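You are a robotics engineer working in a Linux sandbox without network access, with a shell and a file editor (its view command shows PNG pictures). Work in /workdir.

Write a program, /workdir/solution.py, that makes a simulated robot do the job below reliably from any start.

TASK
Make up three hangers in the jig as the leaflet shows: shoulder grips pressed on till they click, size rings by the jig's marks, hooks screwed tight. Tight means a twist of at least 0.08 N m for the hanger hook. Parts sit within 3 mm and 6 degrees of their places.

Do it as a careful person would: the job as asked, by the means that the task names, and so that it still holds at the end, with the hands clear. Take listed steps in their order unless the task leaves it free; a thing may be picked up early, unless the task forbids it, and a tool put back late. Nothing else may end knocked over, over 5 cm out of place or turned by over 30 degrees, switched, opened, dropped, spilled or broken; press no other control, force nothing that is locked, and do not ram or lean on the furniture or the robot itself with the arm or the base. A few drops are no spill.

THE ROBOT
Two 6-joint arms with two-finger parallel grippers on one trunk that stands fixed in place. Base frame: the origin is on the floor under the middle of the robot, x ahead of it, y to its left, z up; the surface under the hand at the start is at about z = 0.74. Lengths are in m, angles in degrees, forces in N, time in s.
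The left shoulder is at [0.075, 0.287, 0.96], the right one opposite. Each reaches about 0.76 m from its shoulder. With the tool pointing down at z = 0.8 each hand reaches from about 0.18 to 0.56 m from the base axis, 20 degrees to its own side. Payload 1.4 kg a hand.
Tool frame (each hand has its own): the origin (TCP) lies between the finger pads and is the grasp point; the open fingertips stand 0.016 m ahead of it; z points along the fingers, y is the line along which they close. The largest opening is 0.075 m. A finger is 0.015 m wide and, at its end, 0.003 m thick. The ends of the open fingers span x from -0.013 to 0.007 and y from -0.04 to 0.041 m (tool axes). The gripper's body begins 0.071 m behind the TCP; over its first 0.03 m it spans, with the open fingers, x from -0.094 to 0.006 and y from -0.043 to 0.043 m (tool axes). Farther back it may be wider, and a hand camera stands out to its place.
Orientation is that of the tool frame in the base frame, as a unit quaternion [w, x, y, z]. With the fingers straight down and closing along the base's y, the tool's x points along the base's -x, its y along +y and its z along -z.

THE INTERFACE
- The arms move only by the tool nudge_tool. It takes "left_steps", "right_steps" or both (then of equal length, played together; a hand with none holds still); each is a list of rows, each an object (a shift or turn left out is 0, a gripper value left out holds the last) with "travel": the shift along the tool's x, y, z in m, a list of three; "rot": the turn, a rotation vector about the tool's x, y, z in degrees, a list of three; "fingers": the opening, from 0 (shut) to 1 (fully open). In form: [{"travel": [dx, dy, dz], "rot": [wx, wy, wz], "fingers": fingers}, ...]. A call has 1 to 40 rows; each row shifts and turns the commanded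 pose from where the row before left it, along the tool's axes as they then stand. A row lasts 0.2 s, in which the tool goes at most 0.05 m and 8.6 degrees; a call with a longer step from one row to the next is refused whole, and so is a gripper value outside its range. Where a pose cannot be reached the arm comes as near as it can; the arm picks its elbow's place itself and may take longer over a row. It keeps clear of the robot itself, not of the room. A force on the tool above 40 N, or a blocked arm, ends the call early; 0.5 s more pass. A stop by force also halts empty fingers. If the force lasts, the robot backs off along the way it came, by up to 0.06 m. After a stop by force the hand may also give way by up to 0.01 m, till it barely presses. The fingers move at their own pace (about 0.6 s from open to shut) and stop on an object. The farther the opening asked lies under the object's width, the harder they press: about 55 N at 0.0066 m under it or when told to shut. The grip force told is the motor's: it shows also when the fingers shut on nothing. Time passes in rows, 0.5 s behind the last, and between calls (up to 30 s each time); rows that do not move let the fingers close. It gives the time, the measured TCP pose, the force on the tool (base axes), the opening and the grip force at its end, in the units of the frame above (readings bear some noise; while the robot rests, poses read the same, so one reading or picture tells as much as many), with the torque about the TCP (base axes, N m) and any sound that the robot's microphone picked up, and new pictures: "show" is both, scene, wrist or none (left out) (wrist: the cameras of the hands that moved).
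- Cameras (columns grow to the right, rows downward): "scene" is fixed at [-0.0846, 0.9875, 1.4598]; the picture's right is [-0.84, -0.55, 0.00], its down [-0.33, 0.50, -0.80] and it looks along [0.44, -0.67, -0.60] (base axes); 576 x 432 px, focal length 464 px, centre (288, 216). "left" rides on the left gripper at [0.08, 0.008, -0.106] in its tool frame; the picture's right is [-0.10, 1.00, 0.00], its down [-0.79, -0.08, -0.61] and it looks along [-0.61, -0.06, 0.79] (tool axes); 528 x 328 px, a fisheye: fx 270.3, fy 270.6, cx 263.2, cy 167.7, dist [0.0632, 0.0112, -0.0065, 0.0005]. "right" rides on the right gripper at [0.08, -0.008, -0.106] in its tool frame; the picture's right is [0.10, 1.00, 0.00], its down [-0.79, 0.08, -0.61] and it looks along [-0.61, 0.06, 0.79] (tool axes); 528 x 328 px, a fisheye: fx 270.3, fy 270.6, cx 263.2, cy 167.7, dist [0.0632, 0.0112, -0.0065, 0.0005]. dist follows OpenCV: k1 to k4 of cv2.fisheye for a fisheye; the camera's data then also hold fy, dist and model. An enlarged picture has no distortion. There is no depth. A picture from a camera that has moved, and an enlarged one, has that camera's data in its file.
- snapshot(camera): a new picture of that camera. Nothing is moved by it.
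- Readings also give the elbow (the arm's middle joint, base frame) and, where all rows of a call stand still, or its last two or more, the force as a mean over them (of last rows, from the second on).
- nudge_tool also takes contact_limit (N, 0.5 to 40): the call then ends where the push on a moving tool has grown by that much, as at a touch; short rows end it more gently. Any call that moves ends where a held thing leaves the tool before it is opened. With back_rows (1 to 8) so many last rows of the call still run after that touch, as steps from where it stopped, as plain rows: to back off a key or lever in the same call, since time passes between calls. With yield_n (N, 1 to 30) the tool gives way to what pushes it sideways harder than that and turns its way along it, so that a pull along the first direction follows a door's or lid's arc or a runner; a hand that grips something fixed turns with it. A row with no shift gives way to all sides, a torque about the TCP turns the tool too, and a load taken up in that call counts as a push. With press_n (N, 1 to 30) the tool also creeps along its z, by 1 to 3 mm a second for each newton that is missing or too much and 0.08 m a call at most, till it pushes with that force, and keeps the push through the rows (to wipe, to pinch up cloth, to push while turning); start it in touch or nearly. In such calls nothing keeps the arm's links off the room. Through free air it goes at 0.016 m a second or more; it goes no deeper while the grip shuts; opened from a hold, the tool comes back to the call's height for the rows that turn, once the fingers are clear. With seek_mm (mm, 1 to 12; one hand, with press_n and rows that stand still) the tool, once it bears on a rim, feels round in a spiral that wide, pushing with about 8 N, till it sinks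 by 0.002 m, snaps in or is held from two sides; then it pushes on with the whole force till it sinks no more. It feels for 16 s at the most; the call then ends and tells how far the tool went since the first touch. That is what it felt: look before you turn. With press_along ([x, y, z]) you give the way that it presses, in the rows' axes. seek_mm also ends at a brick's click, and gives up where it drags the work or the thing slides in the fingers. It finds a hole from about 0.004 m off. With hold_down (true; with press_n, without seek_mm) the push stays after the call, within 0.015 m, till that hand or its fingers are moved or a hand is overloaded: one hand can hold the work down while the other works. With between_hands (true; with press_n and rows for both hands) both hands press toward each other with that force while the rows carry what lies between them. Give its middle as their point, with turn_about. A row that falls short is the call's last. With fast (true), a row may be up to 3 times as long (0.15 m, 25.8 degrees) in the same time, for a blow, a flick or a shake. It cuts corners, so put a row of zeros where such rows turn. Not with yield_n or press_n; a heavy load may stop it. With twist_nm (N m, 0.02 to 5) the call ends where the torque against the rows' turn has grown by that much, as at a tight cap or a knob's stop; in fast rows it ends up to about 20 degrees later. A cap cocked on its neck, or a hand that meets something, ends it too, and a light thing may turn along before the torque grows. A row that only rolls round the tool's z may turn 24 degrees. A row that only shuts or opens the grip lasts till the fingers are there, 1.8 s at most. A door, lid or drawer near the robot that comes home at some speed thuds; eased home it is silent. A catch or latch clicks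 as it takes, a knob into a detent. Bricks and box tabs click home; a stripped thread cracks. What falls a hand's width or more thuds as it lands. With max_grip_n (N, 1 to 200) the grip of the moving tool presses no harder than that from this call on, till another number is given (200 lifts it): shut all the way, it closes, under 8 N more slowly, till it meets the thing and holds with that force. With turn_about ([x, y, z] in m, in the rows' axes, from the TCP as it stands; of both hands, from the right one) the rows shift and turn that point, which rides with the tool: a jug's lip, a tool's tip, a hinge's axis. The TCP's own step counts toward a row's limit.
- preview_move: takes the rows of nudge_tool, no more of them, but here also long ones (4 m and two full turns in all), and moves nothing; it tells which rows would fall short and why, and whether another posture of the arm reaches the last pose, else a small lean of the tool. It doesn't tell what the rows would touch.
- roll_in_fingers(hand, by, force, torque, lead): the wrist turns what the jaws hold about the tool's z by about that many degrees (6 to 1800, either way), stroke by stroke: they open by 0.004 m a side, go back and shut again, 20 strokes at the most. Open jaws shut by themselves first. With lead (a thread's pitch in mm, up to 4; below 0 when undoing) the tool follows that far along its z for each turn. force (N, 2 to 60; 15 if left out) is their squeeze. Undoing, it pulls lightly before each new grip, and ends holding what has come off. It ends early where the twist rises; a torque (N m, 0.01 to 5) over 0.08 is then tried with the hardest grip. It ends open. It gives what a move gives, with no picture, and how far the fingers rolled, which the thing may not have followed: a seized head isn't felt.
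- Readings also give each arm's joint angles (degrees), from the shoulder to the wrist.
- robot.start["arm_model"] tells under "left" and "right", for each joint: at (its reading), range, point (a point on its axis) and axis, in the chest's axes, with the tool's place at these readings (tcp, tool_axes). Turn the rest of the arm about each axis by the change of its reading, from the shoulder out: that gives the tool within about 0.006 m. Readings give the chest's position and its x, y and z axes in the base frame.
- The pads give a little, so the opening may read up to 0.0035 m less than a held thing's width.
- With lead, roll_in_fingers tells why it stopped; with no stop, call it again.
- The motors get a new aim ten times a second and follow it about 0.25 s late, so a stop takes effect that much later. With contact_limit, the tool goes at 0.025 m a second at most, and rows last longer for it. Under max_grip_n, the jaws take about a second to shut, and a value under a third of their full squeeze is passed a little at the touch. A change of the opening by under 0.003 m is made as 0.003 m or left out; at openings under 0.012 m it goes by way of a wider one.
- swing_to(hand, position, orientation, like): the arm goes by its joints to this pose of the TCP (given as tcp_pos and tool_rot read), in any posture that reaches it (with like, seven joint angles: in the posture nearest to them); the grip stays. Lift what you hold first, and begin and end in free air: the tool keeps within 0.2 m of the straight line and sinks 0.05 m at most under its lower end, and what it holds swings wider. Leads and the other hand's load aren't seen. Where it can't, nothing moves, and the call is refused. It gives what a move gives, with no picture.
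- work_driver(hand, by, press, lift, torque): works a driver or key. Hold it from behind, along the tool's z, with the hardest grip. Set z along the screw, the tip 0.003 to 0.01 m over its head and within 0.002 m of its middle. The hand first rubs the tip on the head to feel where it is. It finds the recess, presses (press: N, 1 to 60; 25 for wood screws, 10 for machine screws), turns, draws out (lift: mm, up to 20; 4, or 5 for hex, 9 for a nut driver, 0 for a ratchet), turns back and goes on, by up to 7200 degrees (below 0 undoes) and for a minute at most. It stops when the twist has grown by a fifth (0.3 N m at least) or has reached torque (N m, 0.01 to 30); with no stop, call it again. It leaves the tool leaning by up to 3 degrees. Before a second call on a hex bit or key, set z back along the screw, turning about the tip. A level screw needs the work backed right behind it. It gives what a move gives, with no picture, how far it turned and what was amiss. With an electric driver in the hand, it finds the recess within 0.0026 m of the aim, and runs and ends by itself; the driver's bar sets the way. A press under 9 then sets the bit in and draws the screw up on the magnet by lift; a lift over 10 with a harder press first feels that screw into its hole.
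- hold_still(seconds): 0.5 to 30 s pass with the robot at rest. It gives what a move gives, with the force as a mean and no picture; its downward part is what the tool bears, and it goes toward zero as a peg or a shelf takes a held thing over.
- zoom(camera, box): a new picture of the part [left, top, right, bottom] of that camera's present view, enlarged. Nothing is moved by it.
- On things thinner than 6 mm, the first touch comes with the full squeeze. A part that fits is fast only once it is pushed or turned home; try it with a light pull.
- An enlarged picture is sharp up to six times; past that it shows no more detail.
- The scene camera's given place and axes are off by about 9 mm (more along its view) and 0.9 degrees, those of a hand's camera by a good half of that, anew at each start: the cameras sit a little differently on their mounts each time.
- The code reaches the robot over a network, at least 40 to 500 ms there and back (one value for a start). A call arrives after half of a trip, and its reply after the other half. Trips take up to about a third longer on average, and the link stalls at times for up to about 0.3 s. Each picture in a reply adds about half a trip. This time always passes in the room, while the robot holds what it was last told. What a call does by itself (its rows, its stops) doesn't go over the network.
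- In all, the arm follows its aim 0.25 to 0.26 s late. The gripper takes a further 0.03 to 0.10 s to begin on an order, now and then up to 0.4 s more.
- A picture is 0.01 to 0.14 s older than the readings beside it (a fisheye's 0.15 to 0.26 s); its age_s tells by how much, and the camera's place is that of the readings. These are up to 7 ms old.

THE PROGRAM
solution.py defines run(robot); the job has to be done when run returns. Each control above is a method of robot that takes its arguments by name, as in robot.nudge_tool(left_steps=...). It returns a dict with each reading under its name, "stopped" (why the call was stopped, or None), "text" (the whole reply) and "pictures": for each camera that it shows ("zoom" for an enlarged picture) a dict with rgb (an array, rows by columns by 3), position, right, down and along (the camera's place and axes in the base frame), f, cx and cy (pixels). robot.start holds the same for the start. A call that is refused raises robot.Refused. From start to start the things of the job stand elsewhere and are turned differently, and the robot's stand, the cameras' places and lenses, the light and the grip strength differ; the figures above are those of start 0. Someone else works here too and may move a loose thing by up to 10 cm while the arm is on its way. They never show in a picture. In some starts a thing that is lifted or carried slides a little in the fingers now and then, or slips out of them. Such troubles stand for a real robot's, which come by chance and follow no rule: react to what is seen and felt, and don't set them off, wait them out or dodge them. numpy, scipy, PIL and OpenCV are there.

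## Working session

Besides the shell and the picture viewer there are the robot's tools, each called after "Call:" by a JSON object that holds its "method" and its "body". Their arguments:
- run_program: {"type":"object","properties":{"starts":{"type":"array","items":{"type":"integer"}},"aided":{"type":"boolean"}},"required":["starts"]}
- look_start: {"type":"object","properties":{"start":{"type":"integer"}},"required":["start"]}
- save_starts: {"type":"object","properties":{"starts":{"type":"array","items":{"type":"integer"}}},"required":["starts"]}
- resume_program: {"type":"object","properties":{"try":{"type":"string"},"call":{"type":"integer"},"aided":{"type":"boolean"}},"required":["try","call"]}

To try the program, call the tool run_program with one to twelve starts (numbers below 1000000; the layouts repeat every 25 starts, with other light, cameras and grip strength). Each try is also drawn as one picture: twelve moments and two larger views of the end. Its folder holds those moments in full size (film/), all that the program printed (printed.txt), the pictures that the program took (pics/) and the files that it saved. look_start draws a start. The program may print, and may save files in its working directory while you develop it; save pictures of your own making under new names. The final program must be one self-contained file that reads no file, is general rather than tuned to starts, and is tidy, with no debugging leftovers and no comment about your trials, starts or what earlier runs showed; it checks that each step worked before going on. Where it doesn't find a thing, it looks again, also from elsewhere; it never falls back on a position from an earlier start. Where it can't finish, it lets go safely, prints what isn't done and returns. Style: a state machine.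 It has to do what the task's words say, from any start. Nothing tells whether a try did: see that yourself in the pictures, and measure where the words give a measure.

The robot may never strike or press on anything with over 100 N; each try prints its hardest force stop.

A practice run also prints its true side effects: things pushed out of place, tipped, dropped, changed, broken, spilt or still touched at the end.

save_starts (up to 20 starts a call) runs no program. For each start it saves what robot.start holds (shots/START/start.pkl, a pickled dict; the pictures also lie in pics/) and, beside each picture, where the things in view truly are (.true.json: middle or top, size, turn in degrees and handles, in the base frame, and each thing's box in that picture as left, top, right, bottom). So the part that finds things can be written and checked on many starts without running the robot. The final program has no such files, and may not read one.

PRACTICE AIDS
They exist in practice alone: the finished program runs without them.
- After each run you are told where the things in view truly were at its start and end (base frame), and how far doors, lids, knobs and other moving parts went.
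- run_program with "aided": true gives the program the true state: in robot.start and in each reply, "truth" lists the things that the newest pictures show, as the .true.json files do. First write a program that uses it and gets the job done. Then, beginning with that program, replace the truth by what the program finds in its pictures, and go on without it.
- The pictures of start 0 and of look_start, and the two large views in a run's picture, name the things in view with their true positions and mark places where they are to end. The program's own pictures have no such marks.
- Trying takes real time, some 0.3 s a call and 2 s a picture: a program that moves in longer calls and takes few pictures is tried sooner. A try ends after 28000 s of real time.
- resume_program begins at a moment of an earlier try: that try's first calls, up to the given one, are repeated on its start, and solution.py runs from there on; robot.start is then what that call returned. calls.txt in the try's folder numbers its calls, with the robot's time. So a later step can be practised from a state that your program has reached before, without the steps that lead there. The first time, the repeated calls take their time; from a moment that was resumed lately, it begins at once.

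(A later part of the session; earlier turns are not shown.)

```bash
cd /workdir && cat src/c_parts.py src/d_calibration.py src/e_arm.py
```

```text
# ---------------------------------------------------------------- the things of the job (outlines in mm)

TABLE = 0.74
SLOTS = (-70 * MM, 0.0, 70 * MM)
REST_HEIGHT = 30.1 * MM
BAR_HEIGHT, STUD_HEIGHT, NOTCH_HEIGHT, NOTCH_MIDDLE = 74 * MM, 99 * MM, 19.6 * MM, 155.5 * MM
GRIP_HEIGHT, GRIP_SEAT = 15.7 * MM, 11 * MM
RING_HEIGHT = 14 * MM
LOOP_RADIUS, LOOP_HEIGHT = 22 * MM, 59.8 * MM
HOLDER_HEIGHT = 12.2 * MM
PEGS = (-70 * MM, 0.0, 70 * MM)


def make_jig():
    """Origin: middle of the plate's underside; x runs across the slots, y along them."""
    prisms = []
    for s in (-1, 1):
        prisms.append(block(-95, 95, s * 142.2, s * 194.7, 12.1, 29.8))
        stop = [(180.7, 29.8), (195, 29.8), (195, 39.05), (185, 39.05), (180.7, 34)]
        prisms.append(extrude([(s * y, z) for y, z in stop], 0, -95, 95))
        for a, b in ((-99.85, -76.55), (-63.45, -6.55), (6.55, 63.45), (76.55, 99.85)):
            post = [(a, 12.1), (b, 12.1), (b, 68), (b - 3.8, 76), (a + 3.8, 76), (a, 68)]
            prisms.append(extrude(post, 1, s * 75 - 6.95, s * 75 + 6.95))
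    plate = block(-104, 104, -198.2, 198.2, 0.2, 12.1)
    edges = [edge for corners in prisms for edge in prism_edges(corners)] + prism_edges(plate)[4:8]
    return Shape(prisms + [plate], edges)


def make_bar():
    """Origin: on the stud's axis, level with the feet; y runs along the bar, z along the stud."""
    half = [(0, 45.4), (22.45, 45.4), (132.6, 1.3), (178.5, 1.3), (178.5, 22.2), (174.8, 22.2), (173.5, 18.2),
            (138.8, 18.2), (136.8, 22.6), (132.2, 22.9), (21.9, 72.3), (0, 72.3)]
    wood = [block(-4.55, 4.55, -21.9, 21.9, 45.4, 72.3)]
    edges = path_edges(np.linspace((0, 0, 74.5), (0, 0, 97), 40), 2.4)
    for s in (-1, 1):
        for corners in ((1, 2, 9, 10), (2, 7, 8, 9), (2, 3, 6, 7), (3, 4, 5, 6)):
            wood.append(extrude([(s * half[k][0], half[k][1]) for k in corners], 0, -4.55, 4.55))
        for x in (-4.55, 4.55):
            edges += path_edges([(x, s * y, z) for y, z in half], 1.3)
        edges += path_edges([(-4.55, s * 178.5, 22.2), (4.55, s * 178.5, 22.2)], 1.3)
    return Shape([rounded(corners, 1.3) for corners in wood] + [extrude(disc(2.1, 8), 2, 73, 99)], edges)


def make_grip():
    """Origin: between the feet; y runs along the channel."""
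    legs = [extrude([(s * 10.25, 0), (s * 10.25, 9.5), (s * 6.3, 9.5), (s * 6.3, 2), (s * 8, 0)], 1, -16, 16)
            for s in (-1, 1)]
    back = block(-9.35, 9.35, -15.1, 15.1, 10.3, 14.9)
    return Shape(legs + [rounded(back, 0.8)],
                 prism_edges(legs[0]) + prism_edges(legs[1]) + prism_edges(back, 0.8)[4:], MM)


def make_ring():
    edges = rim(10.03, 0.7) + rim(10.03, 13.15) + rim(9.3, 14) + rim(2.9, 13.9)
    return Shape([np.vstack([extrude(disc(10.03), 2, 0.7, 13.15), extrude(disc(9.3), 2, 0, 13.9)])],
                 edges + path_edges(np.linspace((0, 0, 0.7), (0, 0, 13.15), 20), 10.03), MM)


def make_hook():
    """Origin: middle of the ferrule's mouth; the loop lies in the x-z plane and is open toward +x."""
    turns = np.linspace(236, -15, 15) * DEG
    wire = np.vstack([[(0, 0, 18.5), (0, 0, 32)], np.c_[22 * np.cos(turns), 0 * turns, 59.8 + 22 * np.sin(turns)]])
    edges = rim(6.42, 0) + rim(6.42, 14) + path_edges(np.linspace((0, 0, 0), (0, 0, 14), 25), 6.42)
    rods = [rounded(np.array([a, b]) * MM, 1.2) for a, b in zip(wire[:-2:2], wire[2::2])]
    return Shape([np.vstack([extrude(disc(6.42), 2, 0, 14), extrude(disc(2.2), 2, 14, 18.5)])] + rods,
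                 edges + path_edges(wire, 1.7), 1.5 * MM)


def make_holder():
    """Origin: middle of the underside; the pegs stand along x."""
    plate = block(-94.7, 94.7, -21.75, 21.75, 0, 11.6)
    return Shape([plate], prism_edges(plate))


JIG, BAR, GRIP, RING, HOOK, HOLDER = make_jig(), make_bar(), make_grip(), make_ring(), make_hook(), make_holder()


# ---------------------------------------------------------------- the robot (link and tool frames)

def box_shape(*sizes):
    corners = block(*sizes)
    return Shape([corners], prism_edges(corners), 10 * MM)


LIMBS = {1: box_shape(-38, 38, -45, 45, 40, 290), 2: box_shape(-92, 25, -42, 42, -20, 250),
         3: box_shape(-40, 40, -42, 42, -20, 105)}


def camera_mount(hand):
    s = SIDE[hand]
    along = unit([-0.609, -0.0597 * s, 0.791])
    down = unit(np.cross(along, [-0.0975 * s, 0.9952, 0]))
    pose = shift(0.08, 0.008 * s, -0.106)
    pose[:3, :3] = np.c_[np.cross(down, along), down, along]
    return pose


def finger_points(points, side, gap):
    return (np.array(points, float) + [0, gap / MM / 2, 0]) * [1, side, 1]


def finger_outline(gap):
    """The edges of both fingers that their own camera sees against the room."""
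    inner = [(6.7, 0, 15.4), (-2.4, 0, 15.2), (-11.8, -0.1, 7.5), (-19.1, -0.1, -2.2), (-39.3, 0.5, -30.6)]
    outer = [(6.7, 2.6, 15.4), (7.3, 7.05, -12.1), (7.6, 13.4, -28.2), (8.1, 22.9, -52.6)]
    core = [(6.5, 0.2, 15), (-2.2, 0.2, 15), (-17.5, 0.2, -2), (6.7, 0.2, -2), (6.5, 2.3, 15), (7, 6.7, -12)]
    edges = [edge for side in (-1, 1) for path in (inner, outer, [(6.7, 0.7, 16.1), (6.7, 2, 16.1)])
             for edge in path_edges(finger_points(path, side, gap))]
    return Shape([finger_points(core, side, gap) * MM for side in (-1, 1)], edges, MM)


@functools.lru_cache(maxsize=None)
def hand_shape(gap_mm, with_camera=True):
    """Fingers, body and camera, for what they hide and what they may hit."""
    tip = [(6.7, 0, 16), (-2.4, 0, 16), (6.7, 2.6, 16), (-2.4, 2.6, 16), (-11.8, 0, 7.5), (-11.8, 3.5, 7.5),
           (7.3, 0, -12), (7.3, 7, -12), (-26.5, 0, -12), (-26.5, 5, -12)]
    root = tip[6:] + [(8.3, 2, -71), (8.1, 24, -52), (8.3, 27, -71), (-39.3, 0.5, -30.6), (-88, 2, -53),
                      (-88, 2, -71), (-88, 24, -71), (-88, 20, -53)]
    solids = [finger_points(points, side, gap_mm * MM) * MM for side in (-1, 1) for points in (tip, root)]
    rail = max(46, gap_mm / 2 + 25)
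    solids += [block(-94, 9, -rail, rail, -96, -64), extrude(disc(33, 8) - [44, 0], 2, -200, -96)]
    solids += [block(0, 102, -24, 24, -134, -90)] * with_camera
    return Shape(solids, [(corners[a], corners[b], 0.0) for corners in solids
                          for a, b in {tuple(sorted(pair)) for face in ConvexHull(corners).simplices
                                       for pair in itertools.combinations(face, 2)}], 6 * MM)


# ---------------------------------------------------------------- where an arm truly is

class Calibration:
    """A Kalman filter for the gap between an arm's joint readings and its true pose.

    The rows of the state are, per joint: offset, backlash, sag per N m, play under gravity;
    then as steps in mm and degrees: the base's error, the tool's error, and a local error
    that fades as the arm moves on.
    """
    MEAN = np.array([[0, 0, 0, 2.5, 0, 0], [-0.1, -0.07, 0, 0, -0.07, -0.07], [0, 0, 0, 0.6, 0, 0],
                     [0, 0, 0, 0.35, 0, 0], [0] * 6, [0] * 6, [0] * 6], float)
    DOUBT = np.array([[1.5, 1.5, 1.5, 2, 3, 3], [0.05] * 6, [0, 0.08, 0.08, 0.4, 0.3, 0], [0, 0, 0, 0.25, 0.08, 0],
                      [25, 25, 8, 0.8, 0.8, 2], [1, 1, 1, 0.4, 0.4, 0.4], [0.7, 0.7, 0.7, 0.1, 0.1, 0.1]])
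    PICTURE_NOISE = np.array([0.15, 0.15, 0.15, 0.03, 0.03, 0.03]) * MM_DEG
    FADE = 40.0

    def __init__(self, hand):
        self.hand, self.state = hand, self.MEAN.copy()
        self.covariance = np.diag(self.DOUBT.ravel() ** 2)

    def _terms(self, q, trend):
        torques = gravity_torques(q, self.hand)
        return np.array([np.ones(6), trend, torques, np.tanh(torques / 0.05)])

    def base_error(self):
        base = shift(*arm_base(self.hand))
        return base @ from_step(self.state[4] * MM_DEG) @ inverse(base)

    def _tool_error(self):
        return from_step((self.state[5] + self.state[6]) * MM_DEG)

    def _joint_error(self, q, trend):
        return (self.state[:4] * self._terms(q, trend)).sum(0)

    def links(self, q, trend=np.zeros(6)):
        base = self.base_error()
        links = [base @ link for link in link_poses(q + self._joint_error(q, trend), self.hand)]
        return links[:-1] + [links[-1] @ self._tool_error()]

    def tool(self, q, trend=np.zeros(6)):
        return self.links(q, trend)[-1]

    def rough_joints(self, poses):
        """Readings for an array of tool poses, to within a degree."""
        return joints_for(inverse(self.base_error()) @ poses @ inverse(self._tool_error()), self.hand) - self.state[0]

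    def joints(self, pose, trend=np.zeros(6)):
        """The readings at which the tool has this pose; NaN where it is out of reach."""
        q = self.rough_joints(pose)
        return q + self.state[0] - self._joint_error(q, trend)

    def sensitivity(self, q, trend):
        """The tool's step per unit of each entry of the state."""
        true = q + self._joint_error(q, trend)
        tool = forward(true, self.hand)
        per_joint = np.kron(np.eye(2), tool[:3, :3].T) @ jacobian(true, self.hand)
        per_base = step_map(inverse(tool) @ shift(*arm_base(self.hand))) * MM_DEG
        return np.hstack([per_joint * term for term in self._terms(q, trend)] + [per_base] + [np.diag(MM_DEG)] * 2)

    def fade(self, travel):
        keep = np.r_[np.ones(36), np.full(6, np.exp(-travel / self.FADE))]
        self.state = self.state * keep.reshape(7, 6)
        self.covariance = self.covariance * np.outer(keep, keep) + np.diag((1 - keep ** 2) * self.DOUBT.ravel() ** 2)

    def _seen_from(self, q, trend, pose):
        to_thing = step_map(inverse(pose) @ self.tool(q, trend))
        slope = -to_thing @ self.sensitivity(q, trend)
        return slope, slope @ self.covariance @ slope.T + to_thing @ np.diag(self.PICTURE_NOISE ** 2) @ to_thing.T

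    def doubt(self, q, trend, pose):
        """Covariance of where a thing at this pose will seem to be, in the thing's axes."""
        return self._seen_from(q, trend, pose)[1]

    def learn(self, q, trend, pose, fit, own_doubt):
        """Takes in a fit of a thing that has this pose to within a doubt of its own."""
        slope, doubt = self._seen_from(q, trend, pose)
        doubt = doubt + own_doubt
        gain = self.covariance @ slope.T @ np.linalg.inv(doubt)
        self.state = self.state + (gain @ step_between(pose, fit.pose)).reshape(7, 6)
        self.covariance = self.covariance - gain @ (doubt - fit.covariance) @ gain.T


# ---------------------------------------------------------------- driving an arm

FRICTION, LOAD_FRICTION = np.array([0.22, 0.38, 0.75, 0.55, 0.63, 0.6]), np.array([0, 0.085, 0, 0.2, 0, 0])
NUDGE_SCATTER = np.array([0.06, 0.08, 0.1, 0.06, 0.05, 0.05])
STIFFNESS = np.array([80, 80, 80, 10, 10, 10]) * DEG
FULL_GAP = 0.075
SHOULDER = np.eye(6)[1]
PARKED = np.array([-35, -25, 95, 60, 90, 0.0])


class Trouble(Exception):
    """A step did not go as planned; `lost` is a thing whose place is no longer known."""

    def __init__(self, text, lost=None):
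        super().__init__(text)
        self.lost = lost


def best_nudge(slope, miss):
    """The joint changes that best undo a miss, given that each joint that moves lands a little off."""
    choices = []
    for used in itertools.product((0.0, 1.0), repeat=6):
        part = slope * used
        change = np.linalg.solve(part.T @ part + 0.05 * np.eye(6), part.T @ miss)
        choices.append((((miss - part @ change) ** 2).sum() + ((part * NUDGE_SCATTER) ** 2).sum(), change))
    return min(choices[1:], key=lambda choice: choice[0])[1]


class Arm:
    """One arm: its readings, its calibration, and moves planned in joint space."""

    def __init__(self, robot, hand):
        self.robot, self.hand = robot, hand
        self.model, self.camera = Calibration(hand), camera_mount(hand)
        self.q, self.trend = np.delete(robot.start[hand + '_joint angles'], 2), np.zeros(6)
        self.aim, self.synced, self.stickiness = self.q, False, np.zeros((2, 6))
        self.lens, self.tone = View(robot.start['pictures'][hand]), np.zeros(3)
        self.load, self.hold, self.held_gap = None, None, 0.0
        self.read(robot.start)

    def read(self, reply):
        """Takes in a reply; the joint and pose readings together are finer than either."""
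        q = np.delete(reply[self.hand + '_joint angles'], 2)
        miss = reply[self.hand + '_tcp_pos'] - forward(q, self.hand)[:3, 3]
        slope = jacobian(q, self.hand)[:3]
        q = q + slope.T @ np.linalg.solve(slope @ slope.T + np.eye(3) * (2.5 * MM) ** 2, miss)
        change = q - self.q
        self.trend = np.clip(self.trend + change / 0.15, -1, 1)
        self.model.fade(abs(change).max())
        self.q, self.gap, self.heard = q, reply[self.hand + '_finger_gap'], str(reply.get('heard') or '')

    @property
    def tool(self):
        return self.model.tool(self.q, self.trend)

    @property
    def parked(self):
        return abs(self.q - PARKED).max() < 5

    def joints(self, pose):
        return self.model.joints(pose, self.trend)

    def friction(self, q):
        """How far each joint trails its command in this posture."""
        return FRICTION + LOAD_FRICTION * abs(gravity_torques(q, self.hand))

    def rest(self):
        self.read(self.robot.hold_still(seconds=0.5))

    def sync(self):
        """Makes the commanded pose known again by naming it outright."""
        pose = forward(self.q, self.hand)
        x, y, z, w = Rotation.from_matrix(pose[:3, :3]).as_quat()
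        self.read(self.robot.swing_to(hand=self.hand, position=pose[:3, 3].tolist(), orientation=[w, x, y, z],
                                      like=np.insert(self.q, 2, 0).tolist()))
        self.aim, self.synced = joints_for(pose, self.hand), True

    def _call(self, rows, **options):
        reply = self.robot.nudge_tool(**{self.hand + '_steps': rows}, **options)
        self.read(reply)
        NOTE('call', self, reply)
        if reply['stopped']:
            self.aim, self.synced = self.q, False
        if self.load is not None and self.gap < self.held_gap / 2:
            lost, self.load = self.load, None
            lost.pose = self.tool @ self.hold
            raise Trouble(f'the {lost.kind} slipped out of the fingers', lost)
        if reply['stopped']:
            raise Trouble(f'the {self.hand} arm {reply["stopped"]}')

    def drive(self, aims, pace=1.0, dwell=0):
        """Commands these joint angles in turn. Pace 1 is full speed; `dwell` adds rows at rest."""
        if not np.isfinite(aims).all():
            raise Trouble(f'the {self.hand} arm cannot reach that far')
        rows, pose = [], forward(self.aim, self.hand)
        for aim in aims:
            speeds = np.array([jacobian(q, self.hand) @ (aim - self.aim) for q in np.linspace(self.aim, aim, 7)])
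            size = max((np.linalg.norm(speeds.reshape(-1, 2, 3), axis=2) / [0.04, 7 * DEG]).max(),
                       abs(aim - self.aim).max() / 6)
            for q in np.linspace(self.aim, aim, int(size / pace) + 2)[1:]:
                last, pose = pose, forward(q, self.hand)
                step = step_between(last, pose)
                rows.append({'travel': step[:3].tolist(), 'rot': (step[3:] / DEG).tolist()})
            self.aim = np.array(aim, float)
        rows += [{}] * dwell
        for first in range(0, len(rows), 40):
            self._call(rows[first:first + 40])

    def move(self, path, pace=1.0, slack=5.0):
        """Takes the joints along a path, each aimed ahead by what friction will hold it back."""
        aims = [q + self.friction(q) * np.clip((q - last) / 0.15, -1, 1) for last, q in zip([self.q, *path], path)]
        self.drive(aims, pace)
        if abs(self.q - path[-1]).max() > slack:
            self.aim, self.synced = self.q, False
            raise Trouble(f'the {self.hand} arm did not arrive')

    def glide(self, goal, pace=0.4):
        """Takes the tool to a pose in a straight line."""
        start = self.tool
        step = step_between(start, goal)
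        count = int(max(np.linalg.norm(step[:3]) / (8 * MM), np.linalg.norm(step[3:]) / (4 * DEG))) + 1
        self.move([self.joints(start @ from_step(step * (k + 1) / count)) for k in range(count)], pace)

    def relax(self):
        """Commands the present posture, so that no joint creeps on."""
        self.drive([self.q])

    def nudge(self, change):
        """Pushes joints just past their friction and lets go again; learns how hard to push."""
        start, way, joints = self.q, np.sign(change), np.arange(6)
        side, friction = (way > 0).astype(int), self.friction(start)
        self.drive([start + change + way * (friction + self.stickiness[side, joints])] * 3 + [start + change])
        short = np.clip(way * (start + change - self.q), -0.4, 0.4)
        stuck = abs(self.q - start) < 0.4 * abs(change)
        self.stickiness[side, joints] += 0.3 * short + 0.06 * stuck
        self.stickiness = np.clip(self.stickiness, -friction, 1.0)

    def _miss(self, q, goal, point):
        """The shift of a point that rides with the tool, and the turn, from a posture to a goal; in the room's axes."""
        tool = self.model.tool(q, self.trend)
        return np.r_[carry(goal, point) - carry(tool, point), tool[:3, :3] @ step_between(tool, goal)[3:]]

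    def _slope(self, q, point):
        return jacobian(q, self.hand, carry(forward(q, self.hand), point))

    def settle(self, goal, tolerance, point=np.zeros(3), tries=8):
        """Nudges single joints till the tool has the goal pose, within a tolerance (mm, degrees) at the point."""
        scale = MM_DEG * tolerance
        for _ in range(tries):
            miss = self._miss(self.q, goal, point) / scale
            if abs(miss).max() <= 1:
                break
            self.nudge(best_nudge(self._slope(self.q, point) / scale[:, None], miss))

    def landing(self, point, height):
        """The readings at which the shoulder alone brings a point that rides with the tool to this height."""
        q = self.q
        for _ in range(3):
            q = q + SHOULDER * (height - carry(self.model.tool(q, self.trend), point)[2]) / self._slope(q, point)[2, 1]
        return q

    def landing_miss(self, goal, point):
        return self._miss(self.landing(point, carry(goal, point)[2]), goal, point) / MM_DEG

    def line_up(self, goal, tolerance, point, tries=14):
        """Hovers a centimetre over the goal pose, so that the shoulder alone would lower the tool onto it."""
        floor = carry(goal, point)[2]
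        for attempt in range(tries):
            miss, q = self.landing_miss(goal, point) / tolerance, self.landing(point, floor)
            slope, change = self._slope(q, point), np.zeros(6)
            if abs(miss).max() > 1:
                level = slope - np.outer(slope[:, 1], slope[2] / slope[2, 1])
                change = best_nudge(level / (MM_DEG * tolerance)[:, None], miss) * (1 - SHOULDER)
            height = carry(self.tool, point)[2] + slope[2] @ change - floor
            if not 5 * MM < height < 16 * MM:
                change = change + SHOULDER * (10.5 * MM - height) / slope[2, 1]
            if not change.any():
                break
            self.nudge(change)
        NOTE('lined', attempt, self.landing_miss(goal, point))

    def lower(self, point, height):
        """Brings a point that rides with the tool to this height by the shoulder alone."""
        q = self.landing(point, height)
        self.drive([q + SHOULDER * self.friction(q) * np.sign(q - self.q)], 0.06, dwell=2)
        self.relax()

    def deflection(self, force, point):
        """How far beyond the readings the command must lie for a blocked point of the tool to push with a force."""
        spring = self._slope(self.q, point)[:3].T @ force / DEG / STIFFNESS
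        return spring + np.clip(spring, -self.friction(self.q), self.friction(self.q))

    def fingers(self, gap, force=200):
        self._call([{'fingers': float(np.clip(gap / FULL_GAP, 0, 1))}], max_grip_n=force)

    def _picture(self, point, radius):
        if point is None:
            return self.robot.snapshot(camera=self.hand)['pictures'][self.hand]
        local = carry(inverse(self.tool @ self.camera), point)
        half = np.clip(self.lens.focal[0] * np.arctan2(radius, np.linalg.norm(local)), 40, 163)
        middle = np.clip(self.lens.pixels(local), half, np.array(self.lens.rgb.shape[1::-1]) - half)
        box = np.r_[middle - half, middle + half].round().astype(int).tolist()
        return self.robot.zoom(camera=self.hand, box=box)['pictures']['zoom']

    def look(self, point=None, radius=0.0):
        """A picture from the hand's camera at rest: whole, or enlarged about a ball in the room."""
        for _ in range(3):
            view = View(self._picture(point, radius), self.tone)
            crept = step_between(view.pose, forward(self.q, self.hand) @ camera_mount(self.hand))[3:]
            if np.linalg.norm(crept) < 0.22 * DEG:
                break
            NOTE('crept', np.linalg.norm(crept) / DEG)
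            self.rest()
        view.pose = self.tool @ self.camera
        return view

    def find_camera(self, view):
        """Finds the camera's true place on the hand from where it sees the fingers."""
        view.pose, outline = camera_mount(self.hand), finger_outline(self.gap)
        fits = []
        for depth in (-10 * MM, 0, 10 * MM):
            guess = shift(*view.pose[:3, 2] * depth)
            for middle, offset in best_shifts(view, outline, guess, (), 45, 2):
                start = shift(*(view.rays(middle + offset) - view.rays(middle)) * (0.13 + depth)) @ guess
                fits.append(Fit(outline, [view], np.eye(4), [8 * MM] * 3 + [0.5 * DEG] * 3, (), (6, 4, 2), start))
        best = max(fits, key=lambda fit: fit.support)
        if best.support > 0.7:
            self.camera = inverse(best.pose) @ view.pose
        return best.support > 0.7

    def screen(self):
        """The hand as something that hides part of its own picture."""
        return hand_shape(round(self.gap / MM), False), self.tool

    def body(self):
        """The arm and its hand as placed shapes; none while it is parked out of the way."""
        if self.parked:
            return []
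        links = self.model.links(self.q)
        return [(hand_shape(round(self.gap / MM)), links[-1])] + [(shape, links[k]) for k, shape in LIMBS.items()]
```

```bash
cd /workdir && cat src/f_finding.py src/g_cell.py
```

```text
# ---------------------------------------------------------------- finding things on the table

SHAPES = {'jig': JIG, 'bar': BAR, 'grip': GRIP, 'ring': RING, 'hook': HOOK, 'holder': HOLDER}
BAR_LYING = shift(0.0495, 0, 0.006) @ ry(-90)
HOOK_LYING = shift(0, 0.035, 6.42 * MM) @ rx(94)
# For each kind: its pose at rest on the table, the height of its top, the turns that differ, its colours.
RESTING = {'jig': (np.eye(4), 0.02, range(-12, 13, 4), ['pale']),
           'bar': (BAR_LYING, 0.009, range(0, 360, 4), ['brown']),
           'grip': (np.eye(4), 0.012, range(0, 180, 15), ['pale']),
           'ring': (np.eye(4), 0.009, [0], ['yellow', 'green', 'red']),
           'holder': (np.eye(4), 0.011, range(0, 180, 5), ['pale'])}
CELL = 3 * MM


class Thing:
    def __init__(self, kind, pose, colour=None):
        self.kind, self.shape, self.pose, self.colour = kind, SHAPES[kind], pose, colour

    @property
    def middle(self):
        return carry(self.pose, self.shape.middle)


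def hand_mask(view, screen):
    """The pixels that the hand covers."""
    shape, pose = screen
    mask = np.zeros(view.rgb.shape[:2], np.uint8)
    for solid in shape.solids:
        corners = carry(pose, solid.corners)
        pixels = view.project(np.vstack([corners] + [(corners + corner) / 2 for corner in corners]))
        cv2.fillConvexPoly(mask, cv2.convexHull(pixels.clip(-3000, 3000).astype(np.int32)), 1)
    return cv2.dilate(mask, np.ones((5, 5))) > 0


def colour_masks(view, reference):
    """Which pixels have which colour, judged against the log colour of the bare table."""
    red, green, blue = np.moveaxis(np.log(view.smooth + 6) - reference, 2, 0)
    return {'pale': (blue - red > 0.11) & (abs(red - green) < 0.35) & (green > -0.8),
            'brown': (red - green > 0.08) & (red - green < 0.65) & (green < -0.35),
            'yellow': (blue - green < -0.35) & (abs(red - green) < 0.3) & (green > -0.6),
            'green': red - green < -0.45,
            'red': red - green > 0.65}


def table_colour(view, covered):
    pixels = np.log(view.smooth[~covered][::7] + 6)
    pixels = pixels[pixels[:, 1] > np.percentile(pixels[:, 1], 80) - 0.4]
    warmth = pixels[:, 0] - pixels[:, 2]
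    return np.median(pixels[abs(warmth - np.percentile(warmth, 75)) < 0.05], axis=0)


@functools.lru_cache(maxsize=None)
def footprint(kind, turn):
    """A thing seen from above, as a filter that scores 1 for a perfect match."""
    shape, pose = SHAPES[kind], rz(turn) @ RESTING[kind][0]
    half = int(shape.radius / CELL) + 8
    inside = np.zeros((2 * half + 1, 2 * half + 1), np.uint8)
    for solid in shape.solids:
        cells = carry(pose, solid.corners)[:, 1::-1] / CELL + half
        cv2.fillConvexPoly(inside, cv2.convexHull((cells * 16).astype(np.int32)), 1, shift=4)
    border = cv2.dilate(inside, np.ones((11, 11))) - cv2.dilate(inside, np.ones((3, 3)))
    return (inside / inside.sum() - border / border.sum()).astype(np.float32)


def resting_doubt(pose, spread=2 * MM, turn=2):
    """Covariance, in a thing's axes, of a shift (m) over the table and a turn (degrees) on it."""
    to_thing = np.kron(np.eye(2), pose[:3, :3].T)
    return to_thing @ np.diag(np.array([spread, spread, 0.5 * MM, 0.5 * DEG, 0.5 * DEG, turn * DEG]) ** 2) @ to_thing.T


def resting_guesses(view, screen, kind, low, high, most):
    """Poses and colours of what looks like this kind of thing between two corners on the table."""
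    rest, height, turns, colours = RESTING[kind]
    pad = SHAPES[kind].radius + 0.02
    grid = np.stack(np.meshgrid(*(np.arange(a - pad, b + pad, CELL) for a, b in zip(low, high)), [TABLE + height],
                                indexing='ij'), -1)[:, :, 0]
    pixels, covered = view.project(grid), hand_mask(view, screen)
    seen = view.inside(pixels) & (view.sample(pixels, covered.astype(np.float32)) < 0.5)
    masks, guesses = colour_masks(view, table_colour(view, covered)), []
    allowed = ((grid[..., :2] >= low) & (grid[..., :2] <= high)).all(-1)
    for colour in colours:
        level = np.where(seen, view.sample(pixels, masks[colour].astype(np.float32)) - 0.5, 0).astype(np.float32)
        scores = np.array([cv2.filter2D(level, -1, footprint(kind, turn), borderType=cv2.BORDER_CONSTANT)
                           for turn in turns])
        best = np.where(allowed, scores.max(0), 0)
        for _ in range(most):
            cell = np.unravel_index(best.argmax(), best.shape)
            if best[cell] < 0.35:
                break
            guesses.append((shift(*grid[cell][:2], TABLE) @ rz(turns[scores[:, *cell].argmax()]) @ rest, colour))
            best[np.linalg.norm(grid - grid[cell], axis=2) < min(SHAPES[kind].radius, 0.04) + 0.004] = 0
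    return guesses


# ---------------------------------------------------------------- the work place, and ways through it

LEAFLET = box_shape(215, 360, -220, 230, 0, 275)
TRUNK = Shape([block(-200, 150, -480, 480, 780, 915), block(-20, 130, -380, 380, 915, 1010)])
HOLD_DOUBT = np.array([1.5, 0.5, 1.5, 1, 3, 2])
WAY_MARGIN = 22 * MM


def lifted(arm, q, height):
    """A posture above this one, drawn in toward the shoulder if the arm is too short for it."""
    tool = arm.model.tool(q)
    inward = unit(np.r_[(arm_base(arm.hand) - tool[:3, 3])[:2], 0])
    for back in (0, 0.03, 0.06):
        above = arm.model.rough_joints(shift(*inward * back) @ raised(tool, height))
        if np.isfinite(strain(above)):
            return above
    return q - [0, height / 0.009, 0, 0, 0, 0]


class Cell:
    """Both arms and all that is known of the things around them."""

    def __init__(self, robot):
        self.robot, self.arms = robot, {hand: Arm(robot, hand) for hand in SIDE}
        self.jig, self.things = None, []

    def of_kind(self, kind):
        return [thing for thing in self.things if thing.kind == kind]

    def other(self, arm):
        return self.arms['left' if arm.hand == 'right' else 'right']

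    def obstacles(self, ignore=()):
        fixed = [] if self.jig is None else [(JIG, self.jig.pose), (LEAFLET, self.jig.pose)]
        return fixed + [(thing.shape, thing.pose) for thing in self.things if thing not in ignore]

    def screens(self, arm, ignore=()):
        """What may hide a thing from this arm's camera."""
        load = [] if arm.load is None or arm.load in ignore else [(arm.load.shape, arm.tool @ arm.hold)]
        others = [(thing.shape, thing.pose) for thing in [self.jig] + self.things
                  if thing is not None and thing not in ignore and thing is not arm.load]
        return [arm.screen(), self.other(arm).screen()] + load + others

    def clearance(self, arm, q, gap, ignore=(), with_load=True, floor=True, most=0.03):
        """How far the arm, its hand and its load stay from everything at these joint readings."""
        links, trunk = arm.model.links(q), (TRUNK, arm.model.base_error())
        moving = [(hand_shape(round(gap / MM)), links[-1])]
        if arm.load is not None and with_load:
            moving.append((arm.load.shape, links[-1] @ arm.hold))
        obstacles = self.obstacles((*ignore, arm.load)) + [trunk]
        if with_load:
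            obstacles += self.other(arm).body()
        least = min(separation(*part, *obstacle, most) for part in moving for obstacle in obstacles)
        if floor:
            least = min([least] + [carry(pose, shape.points)[:, 2].min() - TABLE for shape, pose in moving])
        joints = [link[:3, 3] for link in links[2:5]]
        limbs = np.vstack([np.linspace(a, b, 6) for a, b in zip(joints, joints[1:])])
        for shape, pose in obstacles + moving[1:]:
            least = min(least, shape.distance(carry(inverse(pose), limbs), most + 0.04) - 0.04)
        upper_arm = np.linspace(links[1][:3, 3], links[2][:3, 3], 8)
        for shape, pose in moving:
            least = min(least, shape.distance(carry(inverse(pose), upper_arm), most + 0.035) - 0.035)
        return least

    def _leg_is_free(self, arm, a, b, room_a, room_b):
        """Whether the straight way between two postures keeps its distance, or gains it from a tight end."""
        count = int(abs(b - a).max() / 2.5) + 2
        for k in sorted(range(1, count), key=lambda k: -(k & -k)):
            need = min(WAY_MARGIN, room_a + (k - 1) * 2 * MM, room_b + (count - k - 1) * 2 * MM) - 1.5 * MM
            if self.clearance(arm, a + (b - a) * k / count, arm.gap) < need:
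                return False
        return True

    def _way(self, arm, goal, samples):
        """The shortest free way through postures that lie above and about the straight one, or None."""
        random = np.random.default_rng(samples)
        nodes = [arm.q, goal] + [lifted(arm, q, height) for q in (arm.q, goal) for height in (0.025, 0.05, 0.1, 0.16)]
        for _ in range(samples):
            blend = arm.q + (goal - arm.q) * np.clip(random.uniform(-0.2, 1.2) + random.normal(0, 0.2, 6), 0, 1)
            nodes.append(lifted(arm, blend, random.uniform(0, 0.22)) + random.normal(0, samples / 20, 6))
        nodes = np.clip(nodes, JOINT_LOW + 2, JOINT_HIGH - 2)
        nodes[:2] = arm.q, goal
        rooms = np.array([self.clearance(arm, q, arm.gap) for q in nodes])
        usable = (rooms > np.where(np.arange(len(nodes)) < 10, min(rooms[:2]) - MM, WAY_MARGIN))
        lengths = np.linalg.norm((nodes[:, None] - nodes) * [1, 1.5, 1, 0.5, 0.5, 0.4], axis=2) + 3
        lengths, free = np.where(np.outer(usable, usable), lengths, np.inf), set()
        for _ in range(3 * samples + 30):
            before, route = dijkstra(lengths, indices=1, return_predecessors=True)[1], [0]
            if before[0] < 0:
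                break
            while route[-1] != 1:
                route.append(before[route[-1]])
            for leg in zip(route, route[1:]):
                if leg not in free and not self._leg_is_free(arm, *nodes[[*leg]], *rooms[[*leg]]):
                    lengths[leg] = lengths[leg[::-1]] = np.inf
                    break
                free.add(leg)
            else:
                return list(nodes[route[1:]])
        return None

    def travel(self, arm, goal):
        """Takes the arm to these joint readings by a free way."""
        if not np.isfinite(goal).all():
            raise Trouble(f'the {arm.hand} arm cannot reach that far')
        if not arm.synced:
            arm.sync()
        path = self._way(arm, goal, 0) or self._way(arm, goal, 60) or self._way(arm, goal, 250)
        if not path:
            raise Trouble(f'no free way for the {arm.hand} arm')
        if arm.move(path, 1.0 if arm.load is None else 0.6)['stopped']:
            raise Trouble(f'the {arm.hand} arm was stopped on its way: {arm.reply["stopped"]}')
        if abs(arm.q - goal).max() > 2.5:
            arm.synced = False
            raise Trouble(f'the {arm.hand} arm did not arrive')

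    def vantage(self, arm, point, distance, steep=25, turn=0):
        """Joint readings that show a point well, seen about `steep` degrees off the vertical."""
        radial = heading(point - arm_base(arm.hand))
        poses, costs = [], []
        for azimuth, slant, far in itertools.product(range(-60, 61, 15), range(-10, 71, 10), (0.85, 1, 1.2, 1.5)):
            eye = aimed(radial + azimuth, slant)
            camera = aimed(radial + azimuth, slant - 23) @ arm.camera
            camera[:3, 3] = point - eye[:3, 2] * distance * far
            poses.append(camera @ inverse(arm.camera))
            costs.append(((azimuth - turn) / 45) ** 2 + ((slant - steep) / 25) ** 2 + 8 * np.log(far) ** 2)
        joints = arm.model.rough_joints(np.array(poses))
        costs = np.array(costs) + strain(joints)
        for k in np.argsort(costs)[:40]:
            if np.isfinite(costs[k]) and self.clearance(arm, joints[k], arm.gap) > 0.025:
                return joints[k]
        return None

    def side_vantage(self, arm, points, across):
        """Joint readings from which these points are in sight, seen at an angle to a level direction; or None."""
        middle, poses, costs = points.mean(0), [], []
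        for azimuth, dip, far, aside, under in itertools.product(range(0, 360, 12), (12, 22, 32), (0.2, 0.26, 0.33, 0.42),
                                                                 (-25, 0, 25), (0, 25)):
            camera = aimed(azimuth + aside, 90 - dip - 23 - under) @ arm.camera
            camera[:3, 3] = middle - aimed(azimuth, 90 - dip)[:3, 2] * far
            poses.append(camera @ inverse(arm.camera))
            costs.append(far / (abs(np.sin((azimuth - heading(across)) * DEG)) + 0.01) / 0.1 + dip / 30
                         + abs(aside) / 80 + under / 80)
        joints = arm.model.rough_joints(np.array(poses))
        costs, screens = np.array(costs) + strain(joints), self.screens(arm)[2:] + self.other(arm).body()
        for k in np.argsort(costs)[:300]:
            eye = (poses[k] @ arm.camera)[:3, 3]
            if np.isfinite(costs[k]) and not any(shape.hides(*(carry(inverse(pose), p) for p in (eye, points)), 0).any()
                                                 for shape, pose in screens):
                if self.clearance(arm, joints[k], arm.gap, most=0.06) > 0.05:
                    return joints[k]
        return None

    def view_from_afar(self, arm, point, distance, steep=25, turn=0):
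        """Moves the camera to a vantage of the point; tells whether there is one."""
        q = self.vantage(arm, point, distance, steep, turn)
        if q is not None:
            self.travel(arm, q)
            arm.relax()
        return q is not None

    def sight(self, arm, thing, doubt, point=None, radius=0.045, view=None):
        """Finds a thing near where it is thought to be, and corrects the arm's calibration by it."""
        view = view or arm.look(thing.middle if point is None else point, radius)
        total = arm.model.doubt(arm.q, arm.trend, thing.pose) + doubt
        fit = search_fit(thing.shape, view, thing.pose, total, self.screens(arm, [thing]))
        NOTE('sight', thing, view, fit)
        if fit.support < 0.5 or fit.count < 30:
            return False
        seen = inverse(arm.tool) @ fit.pose
        arm.model.learn(arm.q, arm.trend, thing.pose, fit, doubt)
        view.pose = arm.tool @ arm.camera
        if thing is not self.jig:
            thing.pose = arm.tool @ seen
        return True

    def register(self, arm, radius=0.2):
        """Corrects the arm's calibration by a look at the jig; tells whether the jig was seen."""
        return self.sight(arm, self.jig, np.zeros((6, 6)), radius=radius)

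    def sight_load(self, arm, view=None):
        """Finds how the load sits in the fingers."""
        thing = arm.load
        thing.pose = arm.tool @ arm.hold
        view = view or (arm.look(thing.middle, 0.065) if thing.kind == 'hook' else
                        arm.look(arm.tool[:3, 3], 0.1 if thing.kind == 'bar' else 0.045))
        to_thing = step_map(inverse(arm.hold))
        doubt = to_thing @ np.diag((HOLD_DOUBT * MM_DEG) ** 2) @ to_thing.T
        fit = search_fit(thing.shape, view, thing.pose, doubt, self.screens(arm, [thing]))
        NOTE('load', thing, view, fit)
        if fit.support < 0.5 or fit.count < 30:
            return False
        thing.pose, arm.hold = fit.pose, inverse(arm.tool) @ fit.pose
        return True
```

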